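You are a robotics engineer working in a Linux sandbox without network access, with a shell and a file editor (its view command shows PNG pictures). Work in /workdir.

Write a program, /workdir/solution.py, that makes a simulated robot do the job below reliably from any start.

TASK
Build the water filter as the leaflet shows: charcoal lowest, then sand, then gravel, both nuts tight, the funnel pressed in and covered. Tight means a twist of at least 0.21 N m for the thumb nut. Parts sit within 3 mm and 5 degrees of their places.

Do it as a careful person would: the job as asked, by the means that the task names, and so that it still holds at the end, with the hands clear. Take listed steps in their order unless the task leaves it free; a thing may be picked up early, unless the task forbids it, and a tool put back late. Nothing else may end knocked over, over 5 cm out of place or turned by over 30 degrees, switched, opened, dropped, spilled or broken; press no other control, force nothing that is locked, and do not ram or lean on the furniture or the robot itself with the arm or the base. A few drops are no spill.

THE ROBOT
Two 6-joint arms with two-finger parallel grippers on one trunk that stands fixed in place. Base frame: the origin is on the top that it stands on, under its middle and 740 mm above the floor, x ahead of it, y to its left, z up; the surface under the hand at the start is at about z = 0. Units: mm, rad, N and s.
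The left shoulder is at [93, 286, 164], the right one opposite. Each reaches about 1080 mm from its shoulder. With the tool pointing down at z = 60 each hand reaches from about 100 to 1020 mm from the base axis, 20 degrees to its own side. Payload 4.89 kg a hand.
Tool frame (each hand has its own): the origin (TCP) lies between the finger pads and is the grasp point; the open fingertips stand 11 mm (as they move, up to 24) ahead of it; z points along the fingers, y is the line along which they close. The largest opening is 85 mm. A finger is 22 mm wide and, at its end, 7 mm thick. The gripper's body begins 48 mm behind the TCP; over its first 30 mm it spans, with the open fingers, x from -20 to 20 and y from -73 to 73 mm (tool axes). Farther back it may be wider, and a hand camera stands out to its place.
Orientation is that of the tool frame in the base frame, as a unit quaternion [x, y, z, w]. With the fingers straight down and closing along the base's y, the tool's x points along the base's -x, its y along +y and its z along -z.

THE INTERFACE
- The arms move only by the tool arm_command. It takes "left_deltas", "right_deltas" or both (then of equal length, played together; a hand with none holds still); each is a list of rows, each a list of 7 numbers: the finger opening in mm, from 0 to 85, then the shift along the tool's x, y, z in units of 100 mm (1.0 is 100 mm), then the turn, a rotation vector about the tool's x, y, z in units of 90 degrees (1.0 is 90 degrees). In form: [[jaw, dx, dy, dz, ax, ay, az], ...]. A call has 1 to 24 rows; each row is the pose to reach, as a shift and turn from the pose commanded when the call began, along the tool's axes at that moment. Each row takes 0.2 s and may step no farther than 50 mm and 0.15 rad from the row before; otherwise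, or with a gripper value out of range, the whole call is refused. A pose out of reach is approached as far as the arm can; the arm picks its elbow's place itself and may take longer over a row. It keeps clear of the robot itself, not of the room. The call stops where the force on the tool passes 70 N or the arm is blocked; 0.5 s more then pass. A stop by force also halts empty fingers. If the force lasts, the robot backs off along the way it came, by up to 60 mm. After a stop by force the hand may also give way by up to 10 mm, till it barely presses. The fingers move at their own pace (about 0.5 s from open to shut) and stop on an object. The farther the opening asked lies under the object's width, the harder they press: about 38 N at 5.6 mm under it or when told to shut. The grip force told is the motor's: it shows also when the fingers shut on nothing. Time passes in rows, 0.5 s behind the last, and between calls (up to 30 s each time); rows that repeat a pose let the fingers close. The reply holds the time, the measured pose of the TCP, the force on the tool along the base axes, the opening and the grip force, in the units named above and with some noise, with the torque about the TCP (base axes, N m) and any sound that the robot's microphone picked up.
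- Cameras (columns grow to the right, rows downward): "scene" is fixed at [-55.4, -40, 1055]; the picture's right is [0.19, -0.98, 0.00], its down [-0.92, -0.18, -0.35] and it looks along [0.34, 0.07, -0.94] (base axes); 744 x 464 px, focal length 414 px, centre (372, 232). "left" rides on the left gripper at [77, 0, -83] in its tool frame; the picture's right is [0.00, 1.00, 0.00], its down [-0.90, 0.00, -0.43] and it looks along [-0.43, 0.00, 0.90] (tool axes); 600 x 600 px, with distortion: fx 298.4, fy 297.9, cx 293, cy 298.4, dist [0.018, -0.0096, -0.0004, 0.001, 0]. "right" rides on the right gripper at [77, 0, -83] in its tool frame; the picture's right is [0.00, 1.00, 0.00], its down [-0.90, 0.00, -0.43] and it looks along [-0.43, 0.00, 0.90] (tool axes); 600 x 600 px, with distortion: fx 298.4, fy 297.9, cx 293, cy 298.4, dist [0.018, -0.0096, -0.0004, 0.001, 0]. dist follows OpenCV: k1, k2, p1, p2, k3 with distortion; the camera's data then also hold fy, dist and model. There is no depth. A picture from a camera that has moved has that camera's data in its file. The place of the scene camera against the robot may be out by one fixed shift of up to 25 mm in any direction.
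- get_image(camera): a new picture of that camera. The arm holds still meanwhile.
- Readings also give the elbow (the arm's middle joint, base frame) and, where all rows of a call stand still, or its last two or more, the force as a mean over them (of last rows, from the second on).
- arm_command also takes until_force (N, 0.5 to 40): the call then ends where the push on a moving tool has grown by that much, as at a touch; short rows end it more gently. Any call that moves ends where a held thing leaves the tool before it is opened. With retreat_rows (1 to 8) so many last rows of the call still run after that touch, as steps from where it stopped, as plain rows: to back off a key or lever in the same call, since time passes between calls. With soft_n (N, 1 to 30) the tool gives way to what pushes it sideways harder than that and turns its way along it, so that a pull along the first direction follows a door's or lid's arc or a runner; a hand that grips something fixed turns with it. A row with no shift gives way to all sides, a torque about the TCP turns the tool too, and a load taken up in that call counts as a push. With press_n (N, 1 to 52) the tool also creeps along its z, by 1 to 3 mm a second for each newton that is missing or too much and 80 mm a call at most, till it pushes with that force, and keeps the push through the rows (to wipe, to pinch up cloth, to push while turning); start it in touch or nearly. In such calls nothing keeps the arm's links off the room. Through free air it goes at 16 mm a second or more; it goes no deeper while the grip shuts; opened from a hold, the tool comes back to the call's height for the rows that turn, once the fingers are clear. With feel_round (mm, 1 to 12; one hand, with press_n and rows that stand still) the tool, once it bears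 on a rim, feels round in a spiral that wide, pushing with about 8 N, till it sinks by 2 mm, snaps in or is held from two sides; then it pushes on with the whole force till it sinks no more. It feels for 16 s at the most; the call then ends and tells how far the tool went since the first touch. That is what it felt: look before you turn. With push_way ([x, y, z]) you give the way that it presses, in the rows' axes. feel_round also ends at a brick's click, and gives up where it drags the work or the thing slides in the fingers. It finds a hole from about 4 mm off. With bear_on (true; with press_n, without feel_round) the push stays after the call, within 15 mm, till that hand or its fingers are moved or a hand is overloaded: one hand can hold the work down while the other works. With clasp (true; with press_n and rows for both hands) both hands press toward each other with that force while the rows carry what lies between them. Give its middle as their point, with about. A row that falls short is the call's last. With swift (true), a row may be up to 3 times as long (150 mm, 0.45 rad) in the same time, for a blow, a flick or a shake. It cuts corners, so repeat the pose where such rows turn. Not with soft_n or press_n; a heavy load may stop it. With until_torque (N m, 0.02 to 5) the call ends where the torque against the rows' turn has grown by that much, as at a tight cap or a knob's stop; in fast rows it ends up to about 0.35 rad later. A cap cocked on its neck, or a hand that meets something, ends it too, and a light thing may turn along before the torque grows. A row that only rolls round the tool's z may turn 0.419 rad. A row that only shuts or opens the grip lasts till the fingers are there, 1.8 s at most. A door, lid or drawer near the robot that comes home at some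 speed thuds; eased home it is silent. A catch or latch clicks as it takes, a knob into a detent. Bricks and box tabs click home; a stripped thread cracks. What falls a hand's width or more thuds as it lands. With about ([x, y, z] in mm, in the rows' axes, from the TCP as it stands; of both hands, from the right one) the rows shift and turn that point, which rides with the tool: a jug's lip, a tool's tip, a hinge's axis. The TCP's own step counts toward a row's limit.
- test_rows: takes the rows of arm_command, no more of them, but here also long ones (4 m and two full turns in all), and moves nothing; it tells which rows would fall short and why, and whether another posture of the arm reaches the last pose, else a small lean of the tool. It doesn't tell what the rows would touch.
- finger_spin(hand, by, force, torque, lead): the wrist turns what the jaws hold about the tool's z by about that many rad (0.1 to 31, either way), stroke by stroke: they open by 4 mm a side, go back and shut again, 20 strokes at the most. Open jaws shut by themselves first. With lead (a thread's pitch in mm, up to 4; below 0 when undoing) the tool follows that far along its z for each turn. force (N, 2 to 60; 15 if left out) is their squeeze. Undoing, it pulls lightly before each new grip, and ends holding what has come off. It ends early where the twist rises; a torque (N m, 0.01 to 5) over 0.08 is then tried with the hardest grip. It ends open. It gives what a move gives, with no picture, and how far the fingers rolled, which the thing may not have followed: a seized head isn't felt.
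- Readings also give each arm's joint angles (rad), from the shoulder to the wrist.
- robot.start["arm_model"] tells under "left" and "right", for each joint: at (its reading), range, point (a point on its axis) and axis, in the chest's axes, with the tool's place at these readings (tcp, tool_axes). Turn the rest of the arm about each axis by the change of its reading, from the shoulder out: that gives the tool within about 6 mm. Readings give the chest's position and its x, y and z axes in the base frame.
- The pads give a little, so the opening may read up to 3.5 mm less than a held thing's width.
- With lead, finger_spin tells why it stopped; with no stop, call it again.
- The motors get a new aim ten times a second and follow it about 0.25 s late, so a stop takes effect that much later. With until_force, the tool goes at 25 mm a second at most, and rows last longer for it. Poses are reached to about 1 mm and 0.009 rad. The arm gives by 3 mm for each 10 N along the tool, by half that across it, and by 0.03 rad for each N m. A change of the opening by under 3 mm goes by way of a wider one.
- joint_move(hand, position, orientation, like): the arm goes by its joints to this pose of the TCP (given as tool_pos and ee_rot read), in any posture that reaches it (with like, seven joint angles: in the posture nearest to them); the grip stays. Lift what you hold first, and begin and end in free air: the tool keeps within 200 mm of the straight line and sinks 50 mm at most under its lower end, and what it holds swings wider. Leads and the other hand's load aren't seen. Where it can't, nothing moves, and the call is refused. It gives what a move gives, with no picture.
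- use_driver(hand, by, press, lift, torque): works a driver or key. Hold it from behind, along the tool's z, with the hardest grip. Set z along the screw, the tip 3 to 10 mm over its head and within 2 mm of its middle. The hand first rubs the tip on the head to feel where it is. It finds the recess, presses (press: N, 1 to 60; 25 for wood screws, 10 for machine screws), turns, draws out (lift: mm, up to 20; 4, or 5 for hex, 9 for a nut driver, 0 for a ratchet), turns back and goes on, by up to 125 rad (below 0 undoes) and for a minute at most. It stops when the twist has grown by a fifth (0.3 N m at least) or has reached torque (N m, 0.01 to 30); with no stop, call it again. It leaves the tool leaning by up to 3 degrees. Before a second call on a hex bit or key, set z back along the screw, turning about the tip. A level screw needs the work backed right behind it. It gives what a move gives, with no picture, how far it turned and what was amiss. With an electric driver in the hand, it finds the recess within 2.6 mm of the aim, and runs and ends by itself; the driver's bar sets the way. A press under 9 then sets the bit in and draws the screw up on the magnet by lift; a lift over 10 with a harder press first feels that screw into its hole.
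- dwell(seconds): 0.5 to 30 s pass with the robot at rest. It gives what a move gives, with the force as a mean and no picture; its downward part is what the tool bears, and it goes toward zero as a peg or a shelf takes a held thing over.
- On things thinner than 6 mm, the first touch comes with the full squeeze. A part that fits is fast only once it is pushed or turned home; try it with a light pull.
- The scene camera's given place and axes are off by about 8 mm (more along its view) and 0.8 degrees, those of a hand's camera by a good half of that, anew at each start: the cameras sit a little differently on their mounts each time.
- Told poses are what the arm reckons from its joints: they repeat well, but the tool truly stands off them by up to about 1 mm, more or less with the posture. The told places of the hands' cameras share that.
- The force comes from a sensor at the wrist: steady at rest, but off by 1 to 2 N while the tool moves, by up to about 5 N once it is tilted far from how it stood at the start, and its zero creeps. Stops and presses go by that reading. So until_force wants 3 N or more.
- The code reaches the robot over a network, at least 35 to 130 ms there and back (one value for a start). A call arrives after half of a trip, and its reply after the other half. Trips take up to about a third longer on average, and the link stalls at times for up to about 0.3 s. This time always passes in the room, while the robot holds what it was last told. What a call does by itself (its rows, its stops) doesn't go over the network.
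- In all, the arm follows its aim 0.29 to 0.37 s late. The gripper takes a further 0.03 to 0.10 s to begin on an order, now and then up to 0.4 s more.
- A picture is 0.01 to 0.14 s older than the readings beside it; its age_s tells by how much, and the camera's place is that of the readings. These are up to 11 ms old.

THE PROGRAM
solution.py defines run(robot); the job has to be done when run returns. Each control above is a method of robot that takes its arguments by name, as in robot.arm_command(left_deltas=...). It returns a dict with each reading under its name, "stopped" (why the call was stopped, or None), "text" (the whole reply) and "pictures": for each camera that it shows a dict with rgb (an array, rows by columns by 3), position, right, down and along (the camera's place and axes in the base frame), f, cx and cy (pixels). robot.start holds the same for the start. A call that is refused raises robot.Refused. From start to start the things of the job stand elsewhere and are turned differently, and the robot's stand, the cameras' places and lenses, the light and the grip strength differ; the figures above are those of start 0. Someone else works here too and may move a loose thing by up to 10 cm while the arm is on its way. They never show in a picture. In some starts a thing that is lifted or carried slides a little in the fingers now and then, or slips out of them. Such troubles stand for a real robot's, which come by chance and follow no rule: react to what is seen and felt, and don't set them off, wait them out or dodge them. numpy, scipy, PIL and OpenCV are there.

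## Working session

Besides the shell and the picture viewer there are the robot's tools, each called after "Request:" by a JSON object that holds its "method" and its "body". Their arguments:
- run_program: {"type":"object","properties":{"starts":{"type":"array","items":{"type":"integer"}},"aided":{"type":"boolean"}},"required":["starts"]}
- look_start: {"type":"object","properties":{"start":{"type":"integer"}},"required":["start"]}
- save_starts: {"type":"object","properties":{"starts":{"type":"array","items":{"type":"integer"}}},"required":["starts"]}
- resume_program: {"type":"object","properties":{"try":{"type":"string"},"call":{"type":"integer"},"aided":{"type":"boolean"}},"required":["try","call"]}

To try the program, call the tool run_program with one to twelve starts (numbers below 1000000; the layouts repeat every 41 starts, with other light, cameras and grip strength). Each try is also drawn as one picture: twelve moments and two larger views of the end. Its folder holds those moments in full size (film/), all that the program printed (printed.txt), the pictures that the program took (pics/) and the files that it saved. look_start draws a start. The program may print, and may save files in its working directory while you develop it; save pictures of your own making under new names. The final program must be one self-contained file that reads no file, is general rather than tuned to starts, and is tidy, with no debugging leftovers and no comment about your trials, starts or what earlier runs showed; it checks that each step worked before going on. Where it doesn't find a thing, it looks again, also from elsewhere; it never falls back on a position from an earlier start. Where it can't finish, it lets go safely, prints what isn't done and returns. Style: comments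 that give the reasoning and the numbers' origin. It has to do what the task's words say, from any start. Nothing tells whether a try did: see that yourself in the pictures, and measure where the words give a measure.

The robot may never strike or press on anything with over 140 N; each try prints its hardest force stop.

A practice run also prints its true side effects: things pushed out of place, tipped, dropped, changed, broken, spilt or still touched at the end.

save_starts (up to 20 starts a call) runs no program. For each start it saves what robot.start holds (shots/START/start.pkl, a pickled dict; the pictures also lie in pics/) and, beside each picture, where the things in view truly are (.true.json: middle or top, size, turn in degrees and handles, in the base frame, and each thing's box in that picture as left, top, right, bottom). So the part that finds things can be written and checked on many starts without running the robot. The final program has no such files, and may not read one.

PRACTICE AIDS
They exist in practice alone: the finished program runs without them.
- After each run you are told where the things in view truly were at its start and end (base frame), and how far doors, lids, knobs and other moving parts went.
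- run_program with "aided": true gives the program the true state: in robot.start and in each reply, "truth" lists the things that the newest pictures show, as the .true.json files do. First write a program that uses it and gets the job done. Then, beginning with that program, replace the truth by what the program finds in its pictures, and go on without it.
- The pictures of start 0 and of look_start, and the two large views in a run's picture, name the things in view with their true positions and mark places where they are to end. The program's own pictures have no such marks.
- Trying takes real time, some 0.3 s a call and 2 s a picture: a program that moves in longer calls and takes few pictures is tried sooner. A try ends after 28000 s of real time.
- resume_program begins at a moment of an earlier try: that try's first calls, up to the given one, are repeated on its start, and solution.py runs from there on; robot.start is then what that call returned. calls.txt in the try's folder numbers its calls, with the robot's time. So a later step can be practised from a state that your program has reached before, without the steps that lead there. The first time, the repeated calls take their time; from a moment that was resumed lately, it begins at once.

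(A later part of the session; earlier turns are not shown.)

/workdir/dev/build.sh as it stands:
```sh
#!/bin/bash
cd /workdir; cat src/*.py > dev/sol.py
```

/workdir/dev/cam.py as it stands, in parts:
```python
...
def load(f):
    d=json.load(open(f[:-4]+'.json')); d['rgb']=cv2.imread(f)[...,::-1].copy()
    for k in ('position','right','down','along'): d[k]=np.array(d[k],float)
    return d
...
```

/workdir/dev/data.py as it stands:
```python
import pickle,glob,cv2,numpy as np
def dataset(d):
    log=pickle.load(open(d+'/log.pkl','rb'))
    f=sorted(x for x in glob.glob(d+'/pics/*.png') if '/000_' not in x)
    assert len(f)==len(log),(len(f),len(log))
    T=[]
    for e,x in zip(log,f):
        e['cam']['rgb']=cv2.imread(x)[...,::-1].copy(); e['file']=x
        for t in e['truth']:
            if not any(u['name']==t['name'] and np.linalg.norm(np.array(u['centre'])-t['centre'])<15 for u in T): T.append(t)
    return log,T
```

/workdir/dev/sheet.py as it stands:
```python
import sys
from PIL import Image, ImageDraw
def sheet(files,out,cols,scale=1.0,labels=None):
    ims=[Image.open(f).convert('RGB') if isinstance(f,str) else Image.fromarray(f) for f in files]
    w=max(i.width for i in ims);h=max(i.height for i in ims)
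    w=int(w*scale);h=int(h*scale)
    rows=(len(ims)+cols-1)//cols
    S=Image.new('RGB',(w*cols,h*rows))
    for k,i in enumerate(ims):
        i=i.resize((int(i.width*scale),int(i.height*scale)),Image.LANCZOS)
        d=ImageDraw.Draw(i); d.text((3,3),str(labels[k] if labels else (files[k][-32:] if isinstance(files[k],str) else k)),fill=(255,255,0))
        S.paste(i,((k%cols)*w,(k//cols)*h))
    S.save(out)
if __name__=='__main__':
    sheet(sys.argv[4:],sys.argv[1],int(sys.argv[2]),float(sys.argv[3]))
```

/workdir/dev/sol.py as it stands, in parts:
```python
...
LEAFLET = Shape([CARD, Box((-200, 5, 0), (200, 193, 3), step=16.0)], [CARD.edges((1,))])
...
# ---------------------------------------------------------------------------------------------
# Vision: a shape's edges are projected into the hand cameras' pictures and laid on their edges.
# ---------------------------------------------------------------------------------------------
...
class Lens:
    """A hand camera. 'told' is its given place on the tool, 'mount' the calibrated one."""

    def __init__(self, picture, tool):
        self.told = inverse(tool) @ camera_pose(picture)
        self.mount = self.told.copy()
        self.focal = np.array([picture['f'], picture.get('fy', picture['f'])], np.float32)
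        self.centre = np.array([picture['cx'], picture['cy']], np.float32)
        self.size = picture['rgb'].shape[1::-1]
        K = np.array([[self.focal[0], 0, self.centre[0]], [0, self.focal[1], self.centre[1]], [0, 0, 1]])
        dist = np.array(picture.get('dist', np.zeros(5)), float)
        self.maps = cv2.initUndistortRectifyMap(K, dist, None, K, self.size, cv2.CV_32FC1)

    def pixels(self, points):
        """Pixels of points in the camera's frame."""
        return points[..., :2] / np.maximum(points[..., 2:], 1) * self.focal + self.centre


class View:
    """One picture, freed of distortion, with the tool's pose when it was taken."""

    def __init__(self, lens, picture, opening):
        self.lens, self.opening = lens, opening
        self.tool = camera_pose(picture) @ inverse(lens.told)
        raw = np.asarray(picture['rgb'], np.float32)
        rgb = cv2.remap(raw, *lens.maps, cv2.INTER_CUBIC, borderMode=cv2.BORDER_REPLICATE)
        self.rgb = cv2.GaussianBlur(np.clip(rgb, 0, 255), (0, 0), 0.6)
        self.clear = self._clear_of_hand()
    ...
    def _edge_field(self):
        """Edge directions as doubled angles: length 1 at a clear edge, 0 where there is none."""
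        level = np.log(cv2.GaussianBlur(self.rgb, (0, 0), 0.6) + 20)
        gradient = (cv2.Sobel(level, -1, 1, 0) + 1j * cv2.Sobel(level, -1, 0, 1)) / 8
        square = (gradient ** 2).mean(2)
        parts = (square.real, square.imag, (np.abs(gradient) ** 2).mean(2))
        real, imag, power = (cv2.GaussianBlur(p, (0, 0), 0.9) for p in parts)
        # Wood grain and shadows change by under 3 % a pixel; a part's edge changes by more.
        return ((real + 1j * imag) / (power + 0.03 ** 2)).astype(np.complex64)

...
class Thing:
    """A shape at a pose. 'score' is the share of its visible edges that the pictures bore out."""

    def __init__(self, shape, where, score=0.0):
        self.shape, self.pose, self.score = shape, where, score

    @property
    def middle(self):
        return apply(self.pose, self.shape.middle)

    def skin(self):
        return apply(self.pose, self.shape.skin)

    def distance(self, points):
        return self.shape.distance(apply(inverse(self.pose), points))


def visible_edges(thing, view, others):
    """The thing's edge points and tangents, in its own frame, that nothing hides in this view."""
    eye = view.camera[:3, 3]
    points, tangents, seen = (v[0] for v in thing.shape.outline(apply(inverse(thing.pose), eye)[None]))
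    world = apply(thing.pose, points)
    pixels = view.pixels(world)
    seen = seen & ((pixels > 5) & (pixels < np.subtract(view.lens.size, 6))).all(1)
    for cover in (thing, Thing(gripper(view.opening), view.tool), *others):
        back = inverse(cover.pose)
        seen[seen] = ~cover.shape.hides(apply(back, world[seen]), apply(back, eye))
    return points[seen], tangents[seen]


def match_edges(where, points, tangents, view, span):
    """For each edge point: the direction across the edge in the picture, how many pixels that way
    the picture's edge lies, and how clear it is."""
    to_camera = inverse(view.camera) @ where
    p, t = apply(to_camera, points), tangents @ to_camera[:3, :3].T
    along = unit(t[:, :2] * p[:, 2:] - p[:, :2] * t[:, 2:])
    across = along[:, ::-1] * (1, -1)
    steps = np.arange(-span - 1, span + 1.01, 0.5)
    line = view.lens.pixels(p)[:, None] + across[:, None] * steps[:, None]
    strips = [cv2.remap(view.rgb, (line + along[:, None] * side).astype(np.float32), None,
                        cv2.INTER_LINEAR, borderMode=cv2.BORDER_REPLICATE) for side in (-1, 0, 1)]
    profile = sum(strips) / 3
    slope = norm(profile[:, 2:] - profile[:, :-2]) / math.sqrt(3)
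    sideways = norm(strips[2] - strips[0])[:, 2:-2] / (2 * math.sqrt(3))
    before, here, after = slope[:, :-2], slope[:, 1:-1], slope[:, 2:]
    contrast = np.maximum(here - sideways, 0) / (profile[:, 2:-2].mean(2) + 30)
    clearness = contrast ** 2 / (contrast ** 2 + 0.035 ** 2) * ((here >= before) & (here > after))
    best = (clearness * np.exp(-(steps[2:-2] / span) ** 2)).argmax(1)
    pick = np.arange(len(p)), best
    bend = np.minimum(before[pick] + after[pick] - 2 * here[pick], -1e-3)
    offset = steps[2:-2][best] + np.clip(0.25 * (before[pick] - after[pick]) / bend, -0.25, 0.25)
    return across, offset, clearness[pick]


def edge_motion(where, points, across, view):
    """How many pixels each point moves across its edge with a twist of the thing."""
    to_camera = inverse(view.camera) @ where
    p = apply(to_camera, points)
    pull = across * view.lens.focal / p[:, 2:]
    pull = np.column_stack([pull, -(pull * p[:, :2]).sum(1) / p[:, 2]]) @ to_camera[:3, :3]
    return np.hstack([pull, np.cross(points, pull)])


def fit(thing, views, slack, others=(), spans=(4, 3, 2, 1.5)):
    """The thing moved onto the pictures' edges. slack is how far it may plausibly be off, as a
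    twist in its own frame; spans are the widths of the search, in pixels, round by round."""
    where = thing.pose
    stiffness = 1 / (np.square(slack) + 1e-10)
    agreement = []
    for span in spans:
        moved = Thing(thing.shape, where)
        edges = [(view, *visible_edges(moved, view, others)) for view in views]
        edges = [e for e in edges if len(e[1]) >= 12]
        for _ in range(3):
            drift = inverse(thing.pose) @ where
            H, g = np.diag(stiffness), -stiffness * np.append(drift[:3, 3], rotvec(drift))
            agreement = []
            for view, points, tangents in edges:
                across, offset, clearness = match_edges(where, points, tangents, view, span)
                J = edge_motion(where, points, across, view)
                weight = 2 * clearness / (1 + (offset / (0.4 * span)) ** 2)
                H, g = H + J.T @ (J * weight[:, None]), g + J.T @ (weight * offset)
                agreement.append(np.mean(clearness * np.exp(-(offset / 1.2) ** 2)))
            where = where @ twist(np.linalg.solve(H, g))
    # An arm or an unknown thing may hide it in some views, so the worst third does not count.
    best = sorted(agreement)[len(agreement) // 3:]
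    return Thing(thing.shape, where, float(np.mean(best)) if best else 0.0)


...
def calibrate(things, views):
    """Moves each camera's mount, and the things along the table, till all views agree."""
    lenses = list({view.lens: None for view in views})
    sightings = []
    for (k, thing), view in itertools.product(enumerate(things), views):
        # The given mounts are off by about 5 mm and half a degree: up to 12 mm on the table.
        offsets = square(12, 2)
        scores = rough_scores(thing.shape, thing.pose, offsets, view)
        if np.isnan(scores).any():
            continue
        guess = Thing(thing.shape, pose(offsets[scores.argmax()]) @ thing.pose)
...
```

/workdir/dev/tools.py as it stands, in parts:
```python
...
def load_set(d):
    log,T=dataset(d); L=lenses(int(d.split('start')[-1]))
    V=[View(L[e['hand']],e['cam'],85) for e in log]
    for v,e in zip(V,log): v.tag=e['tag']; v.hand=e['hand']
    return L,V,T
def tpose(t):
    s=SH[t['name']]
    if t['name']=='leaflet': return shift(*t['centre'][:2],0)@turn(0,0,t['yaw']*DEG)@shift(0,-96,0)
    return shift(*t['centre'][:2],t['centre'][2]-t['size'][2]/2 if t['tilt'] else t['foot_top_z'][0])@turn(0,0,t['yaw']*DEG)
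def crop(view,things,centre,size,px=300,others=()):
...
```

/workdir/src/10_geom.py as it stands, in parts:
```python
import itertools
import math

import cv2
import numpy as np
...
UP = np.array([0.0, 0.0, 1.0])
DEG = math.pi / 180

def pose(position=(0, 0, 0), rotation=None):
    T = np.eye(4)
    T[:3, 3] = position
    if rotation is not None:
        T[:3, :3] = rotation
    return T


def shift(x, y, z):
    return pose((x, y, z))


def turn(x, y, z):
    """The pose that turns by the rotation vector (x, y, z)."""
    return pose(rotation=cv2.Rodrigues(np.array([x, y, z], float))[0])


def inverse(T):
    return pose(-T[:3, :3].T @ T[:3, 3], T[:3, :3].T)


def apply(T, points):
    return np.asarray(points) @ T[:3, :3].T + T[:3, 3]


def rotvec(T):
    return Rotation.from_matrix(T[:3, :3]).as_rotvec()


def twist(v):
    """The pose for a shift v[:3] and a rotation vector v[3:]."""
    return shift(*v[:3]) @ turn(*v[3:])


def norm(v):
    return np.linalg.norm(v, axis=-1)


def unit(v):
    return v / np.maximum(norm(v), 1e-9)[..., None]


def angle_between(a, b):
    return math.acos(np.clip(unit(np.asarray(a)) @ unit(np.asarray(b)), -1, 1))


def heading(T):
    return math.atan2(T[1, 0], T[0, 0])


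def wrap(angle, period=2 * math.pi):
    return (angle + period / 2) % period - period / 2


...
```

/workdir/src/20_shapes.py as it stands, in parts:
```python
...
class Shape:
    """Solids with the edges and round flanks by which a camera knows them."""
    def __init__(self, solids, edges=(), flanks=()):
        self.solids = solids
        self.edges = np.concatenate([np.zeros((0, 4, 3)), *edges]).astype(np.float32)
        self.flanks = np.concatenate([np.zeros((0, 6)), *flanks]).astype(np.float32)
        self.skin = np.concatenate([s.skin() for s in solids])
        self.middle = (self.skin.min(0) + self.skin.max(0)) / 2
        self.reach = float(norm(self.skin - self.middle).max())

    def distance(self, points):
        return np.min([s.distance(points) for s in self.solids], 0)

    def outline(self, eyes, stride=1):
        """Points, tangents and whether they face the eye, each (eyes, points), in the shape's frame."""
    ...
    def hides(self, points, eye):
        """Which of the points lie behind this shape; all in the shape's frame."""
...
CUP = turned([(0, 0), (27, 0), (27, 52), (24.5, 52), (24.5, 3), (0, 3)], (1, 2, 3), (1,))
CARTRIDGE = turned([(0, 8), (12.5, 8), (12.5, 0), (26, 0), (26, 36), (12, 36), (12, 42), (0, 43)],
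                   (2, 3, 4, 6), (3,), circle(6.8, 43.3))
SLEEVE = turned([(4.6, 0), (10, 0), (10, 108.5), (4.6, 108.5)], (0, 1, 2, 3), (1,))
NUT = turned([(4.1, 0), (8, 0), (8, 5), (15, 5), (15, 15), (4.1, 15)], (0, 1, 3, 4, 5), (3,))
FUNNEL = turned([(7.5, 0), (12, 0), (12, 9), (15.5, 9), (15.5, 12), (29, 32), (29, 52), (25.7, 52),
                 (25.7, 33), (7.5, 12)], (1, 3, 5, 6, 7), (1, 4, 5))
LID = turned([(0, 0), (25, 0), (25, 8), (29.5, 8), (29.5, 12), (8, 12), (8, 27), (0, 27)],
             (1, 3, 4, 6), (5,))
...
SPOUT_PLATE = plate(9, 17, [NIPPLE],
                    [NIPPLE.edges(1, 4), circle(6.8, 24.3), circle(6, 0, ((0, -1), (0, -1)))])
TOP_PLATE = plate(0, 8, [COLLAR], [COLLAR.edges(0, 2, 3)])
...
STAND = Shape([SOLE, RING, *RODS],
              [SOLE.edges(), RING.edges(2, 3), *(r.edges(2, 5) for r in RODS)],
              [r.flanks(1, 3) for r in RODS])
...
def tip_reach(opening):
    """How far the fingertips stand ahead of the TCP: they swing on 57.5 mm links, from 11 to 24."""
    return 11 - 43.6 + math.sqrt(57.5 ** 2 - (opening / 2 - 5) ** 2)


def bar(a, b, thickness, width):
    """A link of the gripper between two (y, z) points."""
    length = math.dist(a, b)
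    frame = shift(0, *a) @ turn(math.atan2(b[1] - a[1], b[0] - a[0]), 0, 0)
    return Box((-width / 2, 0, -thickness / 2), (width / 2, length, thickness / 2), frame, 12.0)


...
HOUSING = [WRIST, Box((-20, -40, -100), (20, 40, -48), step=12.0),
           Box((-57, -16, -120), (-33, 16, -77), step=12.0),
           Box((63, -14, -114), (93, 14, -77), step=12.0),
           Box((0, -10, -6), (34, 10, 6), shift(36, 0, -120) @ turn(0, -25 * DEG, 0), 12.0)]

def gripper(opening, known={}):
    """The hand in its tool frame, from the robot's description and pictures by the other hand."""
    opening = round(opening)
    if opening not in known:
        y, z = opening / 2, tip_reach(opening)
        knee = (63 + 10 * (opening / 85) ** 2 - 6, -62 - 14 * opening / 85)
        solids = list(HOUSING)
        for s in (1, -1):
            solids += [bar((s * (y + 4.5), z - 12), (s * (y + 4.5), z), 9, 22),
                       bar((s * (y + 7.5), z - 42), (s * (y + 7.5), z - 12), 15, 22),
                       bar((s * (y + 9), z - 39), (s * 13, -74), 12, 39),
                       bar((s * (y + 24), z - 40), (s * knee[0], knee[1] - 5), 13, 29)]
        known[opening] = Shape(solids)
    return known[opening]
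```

View /workdir/view/a.png

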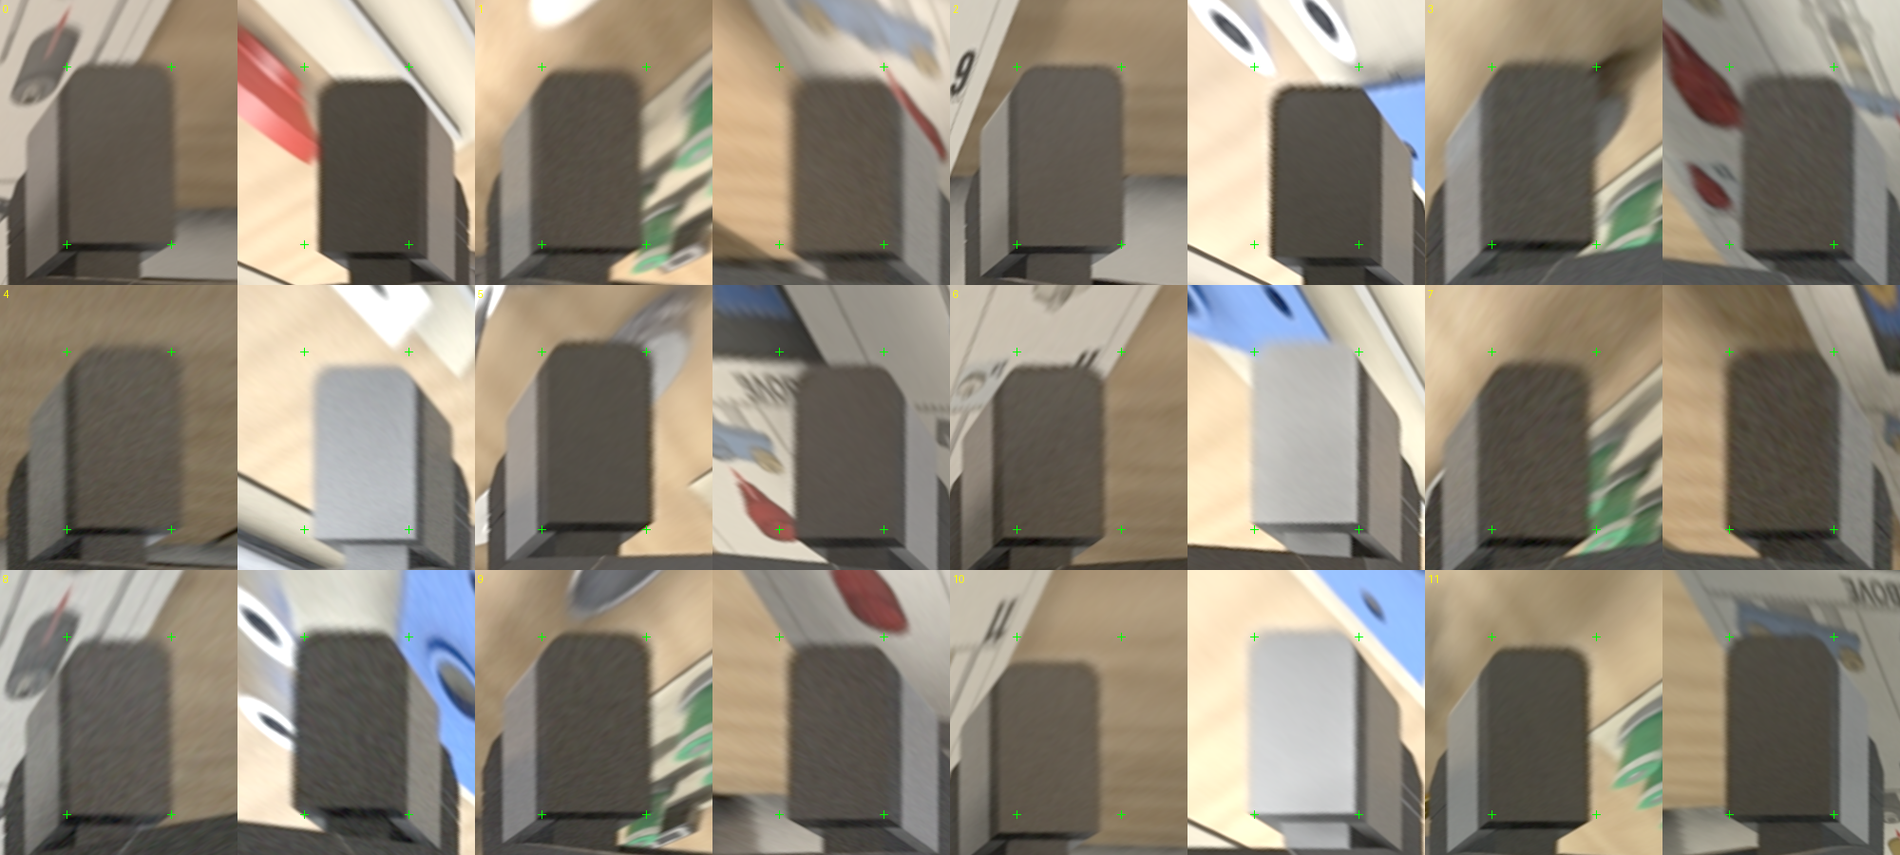

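```bash
cd /workdir && cat > src/30_vision.py <<'EOF'
# ---------------------------------------------------------------------------------------------
# Vision: a shape's edges are projected into the hand cameras' pictures and laid on their edges.
# ---------------------------------------------------------------------------------------------

# Tints are log(red / green) and log(blue / green), which shadows leave alone. These are the
# parts' tints less that of the wooden table, so that a camera's colour cast drops out.
WOOD, GREY, RED, BLUE, YELLOW = range(5)
TINTS = np.array([(0, 0), (-0.16, 0.23), (0.9, 0.15), (-0.45, 0.7), (0.03, -0.4)], np.float32)


def tint(rgb):
    level = np.log(rgb + 8)
    return level[..., ::2] - level[..., 1:2]


def camera_pose(picture):
    axes = np.stack([picture['right'], picture['down'], picture['along']], 1)
    return pose(picture['position'], Rotation.from_matrix(axes).as_matrix())


class Lens:
    """A hand camera. 'told' is its given place on the tool, 'mount' the calibrated one."""

    def __init__(self, picture, tool):
        self.told = inverse(tool) @ camera_pose(picture)
        self.focal = np.array([picture['f'], picture.get('fy', picture['f'])], np.float32)
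        self.centre = np.array([picture['cx'], picture['cy']], np.float32)
        self.size = picture['rgb'].shape[1::-1]
        K = np.array([[self.focal[0], 0, self.centre[0]], [0, self.focal[1], self.centre[1]], [0, 0, 1]])
        dist = np.array(picture.get('dist', np.zeros(5)), float)
        self.maps = cv2.initUndistortRectifyMap(K, dist, None, K, self.size, cv2.CV_32FC1)
        self.woods = []
        self.remount(self.told)

    def remount(self, mount):
        self.mount, self.masks = mount, {}

    def pixels(self, points):
        """Pixels of points in the camera's frame."""
        return points[..., :2] / np.maximum(points[..., 2:], 1) * self.focal + self.centre

    def clear(self, opening):
        """The pixels that the hand itself does not cover."""
        if opening not in self.masks:
            clear = np.zeros(self.size[::-1], np.uint8)
            clear[2:-2, 2:-2] = 1
            for solid in gripper(opening).solids:
                points = apply(inverse(self.mount), solid.skin())
                points = points[points[:, 2] > 20]
                if len(points) > 2:
                    cv2.fillConvexPoly(clear, cv2.convexHull(self.pixels(points).astype(np.int32)), 0)
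            self.masks[opening] = cv2.erode(clear, np.ones((7, 7), np.uint8)) > 0
        return self.masks[opening]


class View:
    """One picture, freed of distortion, with the tool's pose when it was taken."""

    def __init__(self, lens, picture, opening):
        self.lens, self.opening = lens, round(opening)
        self.tool = camera_pose(picture) @ inverse(lens.told)
        raw = np.asarray(picture['rgb'], np.float32)
        rgb = cv2.remap(raw, *lens.maps, cv2.INTER_CUBIC, borderMode=cv2.BORDER_REPLICATE)
        self.rgb = cv2.GaussianBlur(np.clip(rgb, 0, 255), (0, 0), 0.6)
        tints = tint(self.rgb[::6, ::6]).reshape(-1, 2)
        warm = tints[np.abs(tints[:, 0] - tints[:, 1] - 0.6) < 0.3]
        if len(warm) > 0.15 * len(tints):
            lens.woods.append(np.median(warm, 0))

    @cached_property
    def hues(self):
        """For each pixel, the nearest of the TINTS."""
        tints = tint(cv2.GaussianBlur(self.rgb, (0, 0), 1.0)) - np.median(self.lens.woods, 0)
        return np.argmin([np.square(tints - t).sum(2) for t in TINTS], 0).astype(np.uint8)

    @cached_property
    def sharp(self):
        """Edge directions as doubled angles: length 1 at a clear edge, 0 where there is none."""
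        level = np.log(cv2.GaussianBlur(self.rgb, (0, 0), 0.6) + 20)
        gradient = (cv2.Sobel(level, -1, 1, 0) + 1j * cv2.Sobel(level, -1, 0, 1)) / 8
        square = (gradient ** 2).mean(2)
        parts = (square.real, square.imag, (np.abs(gradient) ** 2).mean(2))
        real, imag, power = (cv2.GaussianBlur(p, (0, 0), 0.7) for p in parts)
        # Wood grain and shadows change by under 3 % a pixel; a part's edge changes by more.
        return ((real + 1j * imag) / (power + 0.03 ** 2)).astype(np.complex64)

    @cached_property
    def soft(self):
        """The same, spread over some pixels for a coarse search."""
        field = 1.5 * ndimage.gaussian_filter(self.sharp, 2.5)
        return field / np.maximum(np.abs(field), 1)

    @property
    def clear(self):
        return self.lens.clear(self.opening)

    @property
    def camera(self):
        return self.tool @ self.lens.mount

    def pixels(self, points):
        return self.lens.pixels(apply(inverse(self.camera), points))

    def cells(self, pixels):
        column, row = (np.clip(pixels[..., i] + 0.5, 0, self.lens.size[i] - 1).astype(np.intp)
                       for i in (0, 1))
        return row, column

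    def shows(self, points):
        return self.clear[self.cells(self.pixels(points))]

    def colours(self, points):
        return self.rgb[self.cells(self.pixels(points))]


class Thing:
    """A shape at a pose. 'score' is the share of its visible edges that the pictures bore out."""

    def __init__(self, shape, where, score=0.0):
        self.shape, self.pose, self.score = shape, where, score

    @property
    def middle(self):
        return apply(self.pose, self.shape.middle)

    @property
    def tilt(self):
        return angle_between(self.pose[:3, 2], UP)

    def skin(self):
        return apply(self.pose, self.shape.skin)

    def distance(self, points):
        return self.shape.distance(apply(inverse(self.pose), points))


def rough_scores(shape, hue, poses, views, soft=False):
    """How well the shape's edges and hue agree with the views, at each of many poses."""
    stride = max(1, (len(shape.edges) + 2 * len(shape.flanks)) // 50)
    total, count = np.zeros((2, len(poses)))
    for view, first in itertools.product(views, range(0, len(poses), 4000)):
        placed = (inverse(view.camera) @ poses[first:first + 4000]).astype(np.float32)
        rotations, origins = placed[:, :3, :3].transpose(0, 2, 1), placed[:, None, :3, 3]
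        cells = view.cells(view.lens.pixels(shape.core @ rotations + origins))
        clear = view.clear[cells]
        shown = clear.mean(1) > 0.6
        share = ((view.hues[cells] == hue) & clear).sum(1) / np.maximum(clear.sum(1), 1)
        count[first:first + 4000] += shown
        worth = np.flatnonzero(shown & (share > 0.3))
        rotations, origins = rotations[worth], origins[worth]
        points, tangents, facing = shape.outline(-(rotations @ origins.transpose(0, 2, 1))[..., 0], stride)
        points, tangents = points @ rotations + origins, tangents @ rotations
        run = tangents[..., :2] * points[..., 2:] - points[..., :2] * tangents[..., 2:]
        run = run[..., 0] + 1j * run[..., 1]
        cells = view.cells(view.lens.pixels(points))
        agree = -((view.soft if soft else view.sharp)[cells] * run.conj() / (run + 1e-6)).real
        counted = facing & view.clear[cells]
        agree = (agree * counted).sum(1) / np.maximum(counted.sum(1), 0.7 * facing.sum(1) + 1)
        total[first + worth] += agree * np.minimum(share[worth] + 0.3, 1)
    # The extra half view keeps a place that few views show from winning by luck.
    return total / (count + 0.5)


def visible_edges(thing, view, others):
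    """The thing's edge points and tangents, in its own frame, that nothing hides in this view."""
    eye = view.camera[:3, 3]
    points, tangents, seen = (v[0] for v in thing.shape.outline(apply(inverse(thing.pose), eye)[None]))
    world = apply(thing.pose, points)
    pixels = view.pixels(world)
    seen = seen & ((pixels > 5) & (pixels < np.subtract(view.lens.size, 6))).all(1)
    for cover in (thing, Thing(gripper(view.opening), view.tool), *others):
        back = inverse(cover.pose)
        seen[seen] = ~cover.shape.hides(apply(back, world[seen]), apply(back, eye))
    return points[seen], tangents[seen]


def match_edges(where, points, tangents, view, span):
    """For each edge point: the direction across the edge in the picture, how many pixels that way
    the picture's edge lies, and how clear it is."""
    to_camera = inverse(view.camera) @ where
    p, t = apply(to_camera, points), tangents @ to_camera[:3, :3].T
    along = unit(t[:, :2] * p[:, 2:] - p[:, :2] * t[:, 2:])
    across = along[:, ::-1] * (1, -1)
    steps = np.arange(-span - 1, span + 1.01, 0.5)
    line = view.lens.pixels(p)[:, None] + across[:, None] * steps[:, None]
    strips = [cv2.remap(view.rgb, (line + along[:, None] * side).astype(np.float32), None,
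                        cv2.INTER_LINEAR, borderMode=cv2.BORDER_REPLICATE) for side in (-1, 0, 1)]
    profile = sum(strips) / 3
    slope = norm(profile[:, 2:] - profile[:, :-2]) / math.sqrt(3)
    sideways = norm(strips[2] - strips[0])[:, 2:-2] / (2 * math.sqrt(3))
    before, here, after = slope[:, :-2], slope[:, 1:-1], slope[:, 2:]
    contrast = np.maximum(here - sideways, 0) / (profile[:, 2:-2].mean(2) + 30)
    clearness = contrast ** 2 / (contrast ** 2 + 0.035 ** 2) * ((here >= before) & (here > after))
    best = (clearness * np.exp(-(steps[2:-2] / span) ** 2)).argmax(1)
    pick = np.arange(len(p)), best
    bend = np.minimum(before[pick] + after[pick] - 2 * here[pick], -1e-3)
    offset = steps[2:-2][best] + np.clip(0.25 * (before[pick] - after[pick]) / bend, -0.25, 0.25)
    return across, offset, clearness[pick]


def edge_motion(where, points, across, view):
    """How many pixels each point moves across its edge with a twist of the thing."""
    to_camera = inverse(view.camera) @ where
    p = apply(to_camera, points)
    pull = across * view.lens.focal / p[:, 2:]
    pull = np.column_stack([pull, -(pull * p[:, :2]).sum(1) / p[:, 2]]) @ to_camera[:3, :3]
    return np.hstack([pull, np.cross(points, pull)])


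def fit(thing, views, slack, others=(), spans=(3, 2, 1.5)):
    """The thing moved onto the pictures' edges. slack is how far it may plausibly be off, as a
    twist in its own frame; spans are the widths of the search, in pixels, round by round."""
    where = thing.pose
    stiffness = 1 / (np.square(slack) + 1e-10)
    edges = [(view, *visible_edges(thing, view, others)) for view in views]
    edges = [e for e in edges if len(e[1]) >= 15]
    agreement = []
    for span in np.repeat(spans, 3):
        drift = inverse(thing.pose) @ where
        H, g = np.diag(stiffness), -stiffness * np.append(drift[:3, 3], rotvec(drift))
        agreement = []
        for view, points, tangents in edges:
            across, offset, clearness = match_edges(where, points, tangents, view, span)
            J = edge_motion(where, points, across, view)
            weight = 2 * clearness / (1 + (offset / (0.4 * span)) ** 2)
            H, g = H + J.T @ (J * weight[:, None]), g + J.T @ (weight * offset)
            # A few edge points agree by chance, so a scrap of the thing counts for less.
            agreement.append(np.sum(clearness * np.exp(-(offset / 1.2) ** 2)) / (len(points) + 8))
        where = where @ twist(np.linalg.solve(H, g))
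    # An arm or an unknown thing may hide it in some views, so the worst third does not count.
    best = sorted(agreement)[len(agreement) // 3:]
    return Thing(thing.shape, where, float(np.mean(best)) if best else 0.0)


def twists(vectors):
    poses = np.tile(np.eye(4), (len(vectors), 1, 1))
    poses[:, :3, 3], poses[:, :3, :3] = vectors[:, :3], Rotation.from_rotvec(vectors[:, 3:]).as_matrix()
    return poses


def anneal(shape, hue, poses, views, slack):
    """The best pose near these, by rounds of ever smaller random twists about the middle."""
    dice = np.random.default_rng(0)
    for scale in (1.0, 0.8, 0.6, 0.45, 0.3, 0.2):
        steps = pose(shape.middle) @ twists(dice.normal(size=(400, 6)) * slack * scale) @ pose(-shape.middle)
        poses = np.concatenate([poses, poses[dice.integers(len(poses), size=400)] @ steps])
        poses = poses[np.argsort(-rough_scores(shape, hue, poses, views, soft=scale > 0.7))[:12]]
    return poses[0]


def search(shape, hue, attitudes, places, views, slack, others=(), tries=4):
    """Likely poses of the shape, best first, from trying each attitude at each place."""
    for other in others:
        places = places[other.distance(places + UP * other.middle[2]) > 0]
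    poses = np.tile(attitudes, (len(places), 1, 1, 1)).astype(np.float32)
    poses[..., :3, 3] += places[:, None]
    poses = poses.reshape(-1, 4, 4)
    scores = rough_scores(shape, hue, poses, views, soft=True)
    poses = poses[np.argsort(-scores)[:min(3000, np.sum(scores > 0.05))]].astype(float)
    found = []
    while len(poses) and len(found) < tries:
        middles = poses[:, :3, :3] @ shape.middle + poses[:, :3, 3]
        near = norm(middles - middles[0]) < 16
        seen = [view for view in views if view.shows(middles[0])]
        thing = Thing(shape, anneal(shape, hue, poses[near][:12], seen, slack))
        thing = fit(thing, seen, np.multiply(slack, 0.5), others)
        thing.score *= min(hue_share(thing, hue, seen) + 0.4, 1)
        found.append(thing)
        poses = poses[~near]
    return sorted((t for t in found if not any(overlap(t, o) for o in others)), key=lambda t: -t.score)


def hue_share(thing, hue, views):
    core = apply(thing.pose, thing.shape.core)
    hues = [view.hues[view.cells(view.pixels(core))][view.shows(core)] for view in views]
    return float(np.sum(np.concatenate([[], *hues]) == hue) / max(sum(map(len, hues)), 1))


def overlap(a, b):
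    """Whether two things would have to pass through each other."""
    if norm(a.middle - b.middle) > a.shape.reach + b.shape.reach:
        return False
    return norm(a.middle - b.middle) < 14 or min(np.mean(a.distance(b.skin()) > -2),
                                                 np.mean(b.distance(a.skin()) > -2)) < 0.97


def grid(low, high, step):
    """Places on the table that cover a rectangle."""
    lines = [np.arange(a, b + step / 2, step) for a, b in zip(low, high)]
    return np.stack(np.meshgrid(*lines, [0.0], indexing='ij'), -1).reshape(-1, 3)


def calibrate(things, views):
    """Moves each camera's mount, and the things along the table, till all views agree.
    things are (thing, hue) and stand on the table."""
    lenses = list({view.lens: None for view in views})
    sightings = []
    for (k, (thing, hue)), view in itertools.product(enumerate(things), views):
        if not view.shows(apply(thing.pose, thing.shape.core)).all():
            continue
        # The given mounts are off by some 5 mm and half a degree: up to 14 mm on the table.
        poses = np.array([pose(p) @ thing.pose for p in grid((-14, -14), (14, 14), 2)])
        guess = poses[rough_scores(thing.shape, hue, poses, [view]).argmax()]
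        slack = (3, 3, 3, 0.01, 0.01, 0.04) if thing.shape is STAND else (3, 3, 1, 0, 0, 0)
        seen = fit(Thing(thing.shape, guess), [view], slack)
        if seen.score > 0.33:
            points, tangents = visible_edges(seen, view, ())
            across, offset, clearness = match_edges(seen.pose, points, tangents, view, 1.5)
            aim = (view.pixels(apply(seen.pose, points)) * across).sum(1) + offset
            sightings.append((k, view, points, across, aim, np.sqrt(clearness)))

    def unpack(x):
        """The unknowns are scaled so that 5 is a usual error for each."""
        moves, slides = x[:6 * len(lenses)].reshape(-1, 6), x[6 * len(lenses):].reshape(-1, 3)
        for lens, move in zip(lenses, moves):
            lens.remount(lens.told @ twist(move * (1, 1, 1, 0.002, 0.002, 0.002)))
        return [t.pose @ twist((dx, dy, 0, 0, 0, a / 100)) for (t, _), (dx, dy, a) in zip(things, slides)]

    def errors(x):
        poses = unpack(x)
        return np.concatenate([x / 5] + [
            weight * ((view.pixels(apply(poses[k], points)) * across).sum(1) - aim)
            for k, view, points, across, aim, weight in sightings])

    x = np.zeros(6 * len(lenses) + 3 * len(things))
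    for loss in ('soft_l1', 'cauchy'):
        x = least_squares(errors, x, loss=loss, f_scale=0.5, max_nfev=20).x
    for (thing, _), where in zip(things, unpack(x)):
        thing.pose = where
    return x, errors(x), sightings


EOF
python - <<'EOF'
s=open('/workdir/src/10_geom.py').read()
s=s.replace("import math\n","import math\nfrom functools import cached_property, lru_cache\n")
open('/workdir/src/10_geom.py','w').write(s)
s=open('/workdir/src/20_shapes.py').read()
s=s.replace('''        self.reach = float(norm(self.skin - self.middle).max())
''','''        self.reach = float(norm(self.skin - self.middle).max())
        # Twelve points well inside the outline of the first solid, at which its hue is read.
        body = solids[0].skin()
        body = body[np.random.default_rng(1).choice(len(body), 6, replace=False)] - body.mean(0)
        self.core = (solids[0].skin().mean(0) + 0.75 * np.vstack([body, -body])).astype(np.float32)
''')
a=s.index('def gripper')
s=s[:a]+'''@lru_cache(None)
def gripper(opening):
    """The hand in its tool frame, from the robot's description and pictures by the other hand."""
    y, z = opening / 2, tip_reach(opening)
    knee = (57 + 10 * (opening / 85) ** 2, -67 - 14 * opening / 85)
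    solids = list(HOUSING)
    for s in (1, -1):
        solids += [bar((s * (y + 4.5), z - 12), (s * (y + 4.5), z), 9, 22),
                   bar((s * (y + 7.5), z - 42), (s * (y + 7.5), z - 12), 15, 22),
                   bar((s * (y + 9), z - 39), (s * 13, -74), 12, 39),
                   bar((s * (y + 24), z - 40), (s * knee[0], knee[1]), 13, 29)]
    return Shape(solids)


'''
open('/workdir/src/20_shapes.py','w').write(s)
EOF
cat > dev/t5.py <<'EOF'
from tools import *
np.set_printoptions(precision=2,suppress=True,linewidth=200)
def resting(shape,tilts,period,round_=True,ground=(0,)):
    out=[]
    for tilt in tilts:
        n=1 if round_ and tilt in (0,180) else math.ceil(period*shape.reach/9)
        R=turn(tilt*DEG,0,0); low=apply(R,shape.skin)[:,2].min(); m=apply(R,shape.middle)
        out+=[turn(0,0,period*k/n)@shift(-m[0],-m[1],g-low)@R for k in range(n) for g in ground]
    return np.array(out)
PI=math.pi
for d in sys.argv[1:]:
    L,V,T=load_set(d); S=[v for v in V if v.tag=='survey']
    places=grid((-20,-560),(660,640),7)
    def rep(nm,F,t0):
        print(nm,round(time.time()-t0,1),'s')
        for f in F:
            t=min(T,key=lambda t:np.hypot(*(f.middle[:2]-t['centre'][:2])))
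            print('     %.2f'%f.score,t['name'],(f.middle-t['centre']).round(1),'tilt',round(f.tilt/DEG),t['tilt'],'yaw',round(wrap(heading(f.pose)-t['yaw']*DEG,PI)/DEG) if f.shape in(STAND,SPOUT_PLATE,TOP_PLATE) else '')
    flat=(4,4,0,0,0,0)
    t0=time.time(); st=search(STAND,GREY,resting(STAND,[0],PI,False),grid((100,-200),(450,200),7),S,(4,4,0,0,0,0.04),tries=3); rep('stand',st,t0)
    t0=time.time(); c1=search(CARTRIDGE,YELLOW,resting(CARTRIDGE,[0],PI),places,S,flat,st[:1],tries=2); rep('sand',c1,t0)
    t0=time.time(); c2=search(CARTRIDGE,GREY,resting(CARTRIDGE,[0],PI),places,S,flat,st[:1],tries=5); rep('grey',c2,t0)
    marks=[(st[0],GREY),(c1[0],YELLOW),(c2[0],GREY),(c2[1],GREY)]
    for k in range(2):
        t0=time.time(); x,e,si=calibrate(marks,S); print('cal',round(time.time()-t0,1),len(si),x[:12])
    known=st[:1]
    free=(4,4,2,0.03,0.03,0)
    for nm,sh,hue,att,sl,n,tr in (('sand',CARTRIDGE,YELLOW,resting(CARTRIDGE,[0],PI),free,1,2),('grey',CARTRIDGE,GREY,resting(CARTRIDGE,[0],PI),free,2,5),
        ('top',TOP_PLATE,BLUE,resting(TOP_PLATE,[0],PI,False,(0,14)),(4,4,4,0.2,0.08,0.05),1,2),('funnel',FUNNEL,RED,resting(FUNNEL,[0,61],2*PI),(4,4,3,0.1,0.1,0.1),1,2),
        ('nut',NUT,YELLOW,resting(NUT,[0],PI),free,2,4),('spout',SPOUT_PLATE,GREY,resting(SPOUT_PLATE,[0],PI,False,(0,8)),(4,4,4,0.2,0.08,0.05),1,5),
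        ('sleeve',SLEEVE,GREY,resting(SLEEVE,[0],PI,True,(5,)),free,2,6),('lid',LID,GREY,resting(LID,[0],PI),free,1,4),('cup',CUP,GREY,resting(CUP,[0],PI),free,1,4)):
        t0=time.time(); F=search(sh,hue,att,places,S,sl,known,tr); rep(nm,F,t0); known=known+F[:n]
EOF
bash dev/build.sh; python dev/t5.py runs/010_start0 > /tmp/o1 & python dev/t5.py runs/010_start22 >/tmp/o2; wait; cat /tmp/o1 /tmp/o2
```

```text
stand 6.9 s
     0.44 filter stand [-2.5 -1.9  0.5] tilt 0 0 yaw 0
     0.44 filter stand [-2.7 -1.8  0.5] tilt 0 0 yaw 0
     0.44 filter stand [-2.1 -1.8  0.5] tilt 0 0 yaw 0
sand 0.4 s
     0.54 sand cartridge [-5.6 -1.2 -0.6] tilt 0 0 yaw 
     0.12 thumb nut [-2.4  1.1 13.4] tilt 0 0 yaw 
grey 1.3 s
     0.56 charcoal cartridge [-6.1 -2.8 -0.6] tilt 0 0 yaw 
     0.40 sand cartridge [-5.6 -1.1 -0.6] tilt 0 0 yaw 
     0.36 gravel cartridge [-3.4 -3.3 -0.6] tilt 0 0 yaw 
     0.24 funnel lid [ 1.1 -1.1  7.4] tilt 0 0 yaw 
cal 3.9 25 [-2.95 -0.18  6.04  0.27  0.26  1.59  6.36 -0.71  0.3   0.16 -1.63  0.23]
cal 4.0 25 [-3.05  0.01  6.08  0.47  0.31  1.78  6.35 -0.75  0.19  0.07 -1.65  0.27]
sand 0.5 s
     0.70 sand cartridge [-1.2 -0.1 -0.6] tilt 1 0 yaw 
     0.12 thumb nut [-6.3  3.1 13.2] tilt 9 0 yaw 
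grey 1.3 s
     0.69 charcoal cartridge [-1.2 -0.7  0.1] tilt 2 0 yaw 
     0.58 gravel cartridge [-1.5 -0.1 -0.8] tilt 1 0 yaw 
     0.32 steel cup [-2.9 -1.9  4.7] tilt 3 0 yaw 
     0.24 funnel lid [-0.8 -3.1  0.5] tilt 3 0 yaw 
top 6.9 s
     0.78 top plate [-1.3  0.  -0.9] tilt 0 0 yaw 0
     0.31 top plate [33.8  3.8 -1.1] tilt 0 0 yaw 0
funnel 3.5 s
     0.23 funnel [-3.3  3.2 -7.4] tilt 14 62 yaw 
     0.22 funnel [  2.2 -10.4   2.9] tilt 4 62 yaw 
nut 0.8 s
     0.65 thumb nut [-0.8 -0.6 -0.7] tilt 4 0 yaw 
     0.54 thumb nut [-1.7 -0.2 -0.2] tilt 3 0 yaw 
     0.19 yellow fuse [-0.8 -5.1 -1.9] tilt 5 0 yaw 
     0.06 leaflet [ -52.4 -150.7 -121.2] tilt 2 0 yaw 
spout 16.5 s
     0.78 spout plate [-2.1  0.6  0.4] tilt 0 0 yaw 0
     0.78 spout plate [-2.   0.6  0.4] tilt 0 0 yaw 0
     0.38 finned charger [153.4 -18.4 -32.5] tilt 3 0 yaw 0
     0.33 leaflet [ -72.6 -114.2 -106.6] tilt 4 0 yaw 0
     0.24 leaflet [ -69.9  -85.7 -112.3] tilt 5 0 yaw 4
sleeve 0.8 s
     0.54 spacer sleeve [-1.8  2.1  0.6] tilt 2 0 yaw 
     0.48 spacer sleeve [-1.4  0.8  0.3] tilt 0 0 yaw 
     0.33 yellow fuse [-82.1 -19.3  36.9] tilt 4 0 yaw 
     0.27 leaflet [-90.9 -53.8 -71.6] tilt 2 0 yaw 
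     0.15 funnel [-171.7   84.3   34. ] tilt 9 62 yaw 
     0.15 finned charger [-86.4  16.4  21.4] tilt 2 0 yaw 
lid 1.0 s
     0.68 funnel lid [-0.8 -0.1 -1.1] tilt 2 0 yaw 
     0.23 spacer sleeve [  2.7 -86.1 -49.7] tilt 6 0 yaw 
     0.17 finned charger [223.8 -16.1 -21.1] tilt 2 0 yaw 
cup 0.8 s
     0.46 steel cup [-2.1 -1.3  1. ] tilt 4 0 yaw 
     0.25 finned charger [283.  -23.8  -4.4] tilt 6 0 yaw 
     0.24 finned charger [151.6 -10.8 -12.9] tilt 10 0 yaw 
stand 6.3 s
     0.35 filter stand [3.1 6.9 0.5] tilt 0 0 yaw -2
     0.34 filter stand [2.4 6.1 0.5] tilt 0 0 yaw -2
     0.30 filter stand [-0.5  4.   0.5] tilt 0 0 yaw -4
sand 0.5 s
     0.29 sand cartridge [ 4.1  8.2 -0.6] tilt 0 0 yaw 
     0.29 sand cartridge [ 4.1  8.2 -0.6] tilt 0 0 yaw 
grey 1.2 s
     0.69 charcoal cartridge [ -6.1 -11.   -0.6] tilt 0 0 yaw 
     0.30 steel cup [ 1.6  0.1 -4.6] tilt 0 0 yaw 
     0.21 gravel cartridge [ 0.4  1.8 -0.6] tilt 0 0 yaw 
     0.20 funnel lid [-1.3 10.2  7.4] tilt 0 0 yaw 
cal 4.1 23 [ -1.5    2.77 -10.69   1.86  -1.19  -0.98   3.14  -8.92   2.5    1.52   0.55  -0.21]
cal 4.1 22 [ -1.58   3.07 -10.36   2.39  -1.1   -0.88   3.11  -8.88   2.5    1.58   0.61  -0.28]
sand 0.7 s
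     0.62 sand cartridge [-0.5  0.3 -1.3] tilt 1 0 yaw 
     0.14 thumb nut [-5.7  1.7  0.8] tilt 3 0 yaw 
grey 1.2 s
     0.76 charcoal cartridge [-1.1  0.3 -1.6] tilt 2 0 yaw 
     0.62 gravel cartridge [-0.4 -0.2 -0.4] tilt 0 0 yaw 
     0.39 steel cup [-0.   1.3  7. ] tilt 2 0 yaw 
     0.30 funnel lid [-0.9  1.7 -9.5] tilt 1 0 yaw 
top 6.7 s
     0.67 top plate [ 0.8  0.9 -2.4] tilt 1 0 yaw 0
     0.67 top plate [ 0.8  0.9 -2.4] tilt 1 0 yaw 0
funnel 3.9 s
     0.70 funnel [-0.2  0.2 -0.1] tilt 0 0 yaw 
     0.45 funnel [-1.4 -8.9 -3.9] tilt 27 0 yaw 
nut 0.7 s
     0.70 thumb nut [-0.5  0.3 -0.6] tilt 2 0 yaw 
     0.66 thumb nut [-0.   1.3 -2. ] tilt 1 0 yaw 
     0.31 yellow fuse [ 0.6 -1.1 -0.6] tilt 2 0 yaw 
     0.11 leaflet [ -50.3  -92.6 -129.7] tilt 2 0 yaw 
spout 16.9 s
     0.64 spout plate [ 0.6  0.6 -2.4] tilt 30 29 yaw -1
     0.37 thumb nut [-28.4 123.5   6.2] tilt 11 0 yaw 10
     0.36 gravel cartridge [ 83.3 -97.7   0.5] tilt 1 0 yaw -23
     0.35 gravel cartridge [ 83.4 -98.2   0.3] tilt 1 0 yaw -23
     0.34 gravel cartridge [ 84.6 -65.5  -1. ] tilt 2 0 yaw -23
sleeve 0.8 s
     0.59 spacer sleeve [ 1.9  0.5 -1.9] tilt 0 0 yaw 
     0.55 spacer sleeve [ 1.3 -0.4 -1.8] tilt 0 0 yaw 
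     0.54 spout plate [-132.3  189.9   44.6] tilt 2 29 yaw 
     0.41 battery cell [ 2.4  2.3 18.9] tilt 4 0 yaw 
     0.33 thumb nut [116.4  42.1  46.3] tilt 7 0 yaw 
     0.29 gravel cartridge [ 68.  -32.9  39.4] tilt 2 0 yaw 
lid 1.1 s
     0.70 funnel lid [-0.9  0.9 -3. ] tilt 2 0 yaw 
     0.19 parts holder [-51.7 -22.6  -3.2] tilt 4 0 yaw 
cup 0.9 s
     0.62 steel cup [-0.3  0.4 -1.1] tilt 0 0 yaw 
     0.28 yellow fuse [150.7 -34.3   5.2] tilt 10 0 yaw 
     0.25 thumb nut [-43.2  82.8  18.1] tilt 1 0 yaw 
```

```bash
cd /workdir && cat > dev/t3.py <<'EOF'
from tools import *
exec(open('dev/t5.py').read().split('for d in sys')[0])
L,V,T=load_set('runs/010_start0'); M,_=pickle.load(open('/tmp/cal_runs_010_start0.pkl','rb'))
for h in L: L[h].remount(M[h])
S=[v for v in V if v.tag=='survey']
att=resting(FUNNEL,[62],2*PI); P=np.array([shift(271,372,0)@a for a in att])
sc=rough_scores(FUNNEL,RED,P,S,True); print(sc)
print(rough_scores(FUNNEL,RED,P,S))
t=Thing(FUNNEL,P[sc.argmax()]); t=fit(t,S,(3,3,3,.1,.1,.1)); print(t.score,t.tilt/DEG,t.middle)
ims=[crop(v,[t],t.middle,120) for v in V if v.shows(t.middle)]
lf=[t for t in T if t['name']=='leaflet'][0]; lt=Thing(LEAFLET,tpose(lf))
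ims+=[cv2.resize(crop(v,[lt],lt.middle,800,600),(300,300),interpolation=cv2.INTER_AREA) for v in S if v.shows(lt.middle)]
sheet(ims,'view/a.png',5)
EOF
python dev/t3.py
```

```text
[0.15 0.14 0.1  0.1  0.07 0.1  0.13 0.11 0.08 0.02 0.04 0.05 0.1  0.25 0.29 0.13 0.07 0.04 0.02 0.04 0.01 0.07 0.16 0.16 0.14 0.14 0.19 0.18]
[ 0.12  0.1   0.05  0.04  0.06  0.09  0.09  0.1   0.05  0.03  0.07  0.02  0.05  0.25  0.34  0.1   0.04  0.03 -0.01  0.04  0.01  0.05  0.15  0.12  0.09  0.08  0.15  0.13]
0.5923998687573738 61.350368492321955 [270.15 372.51  22.05]
```

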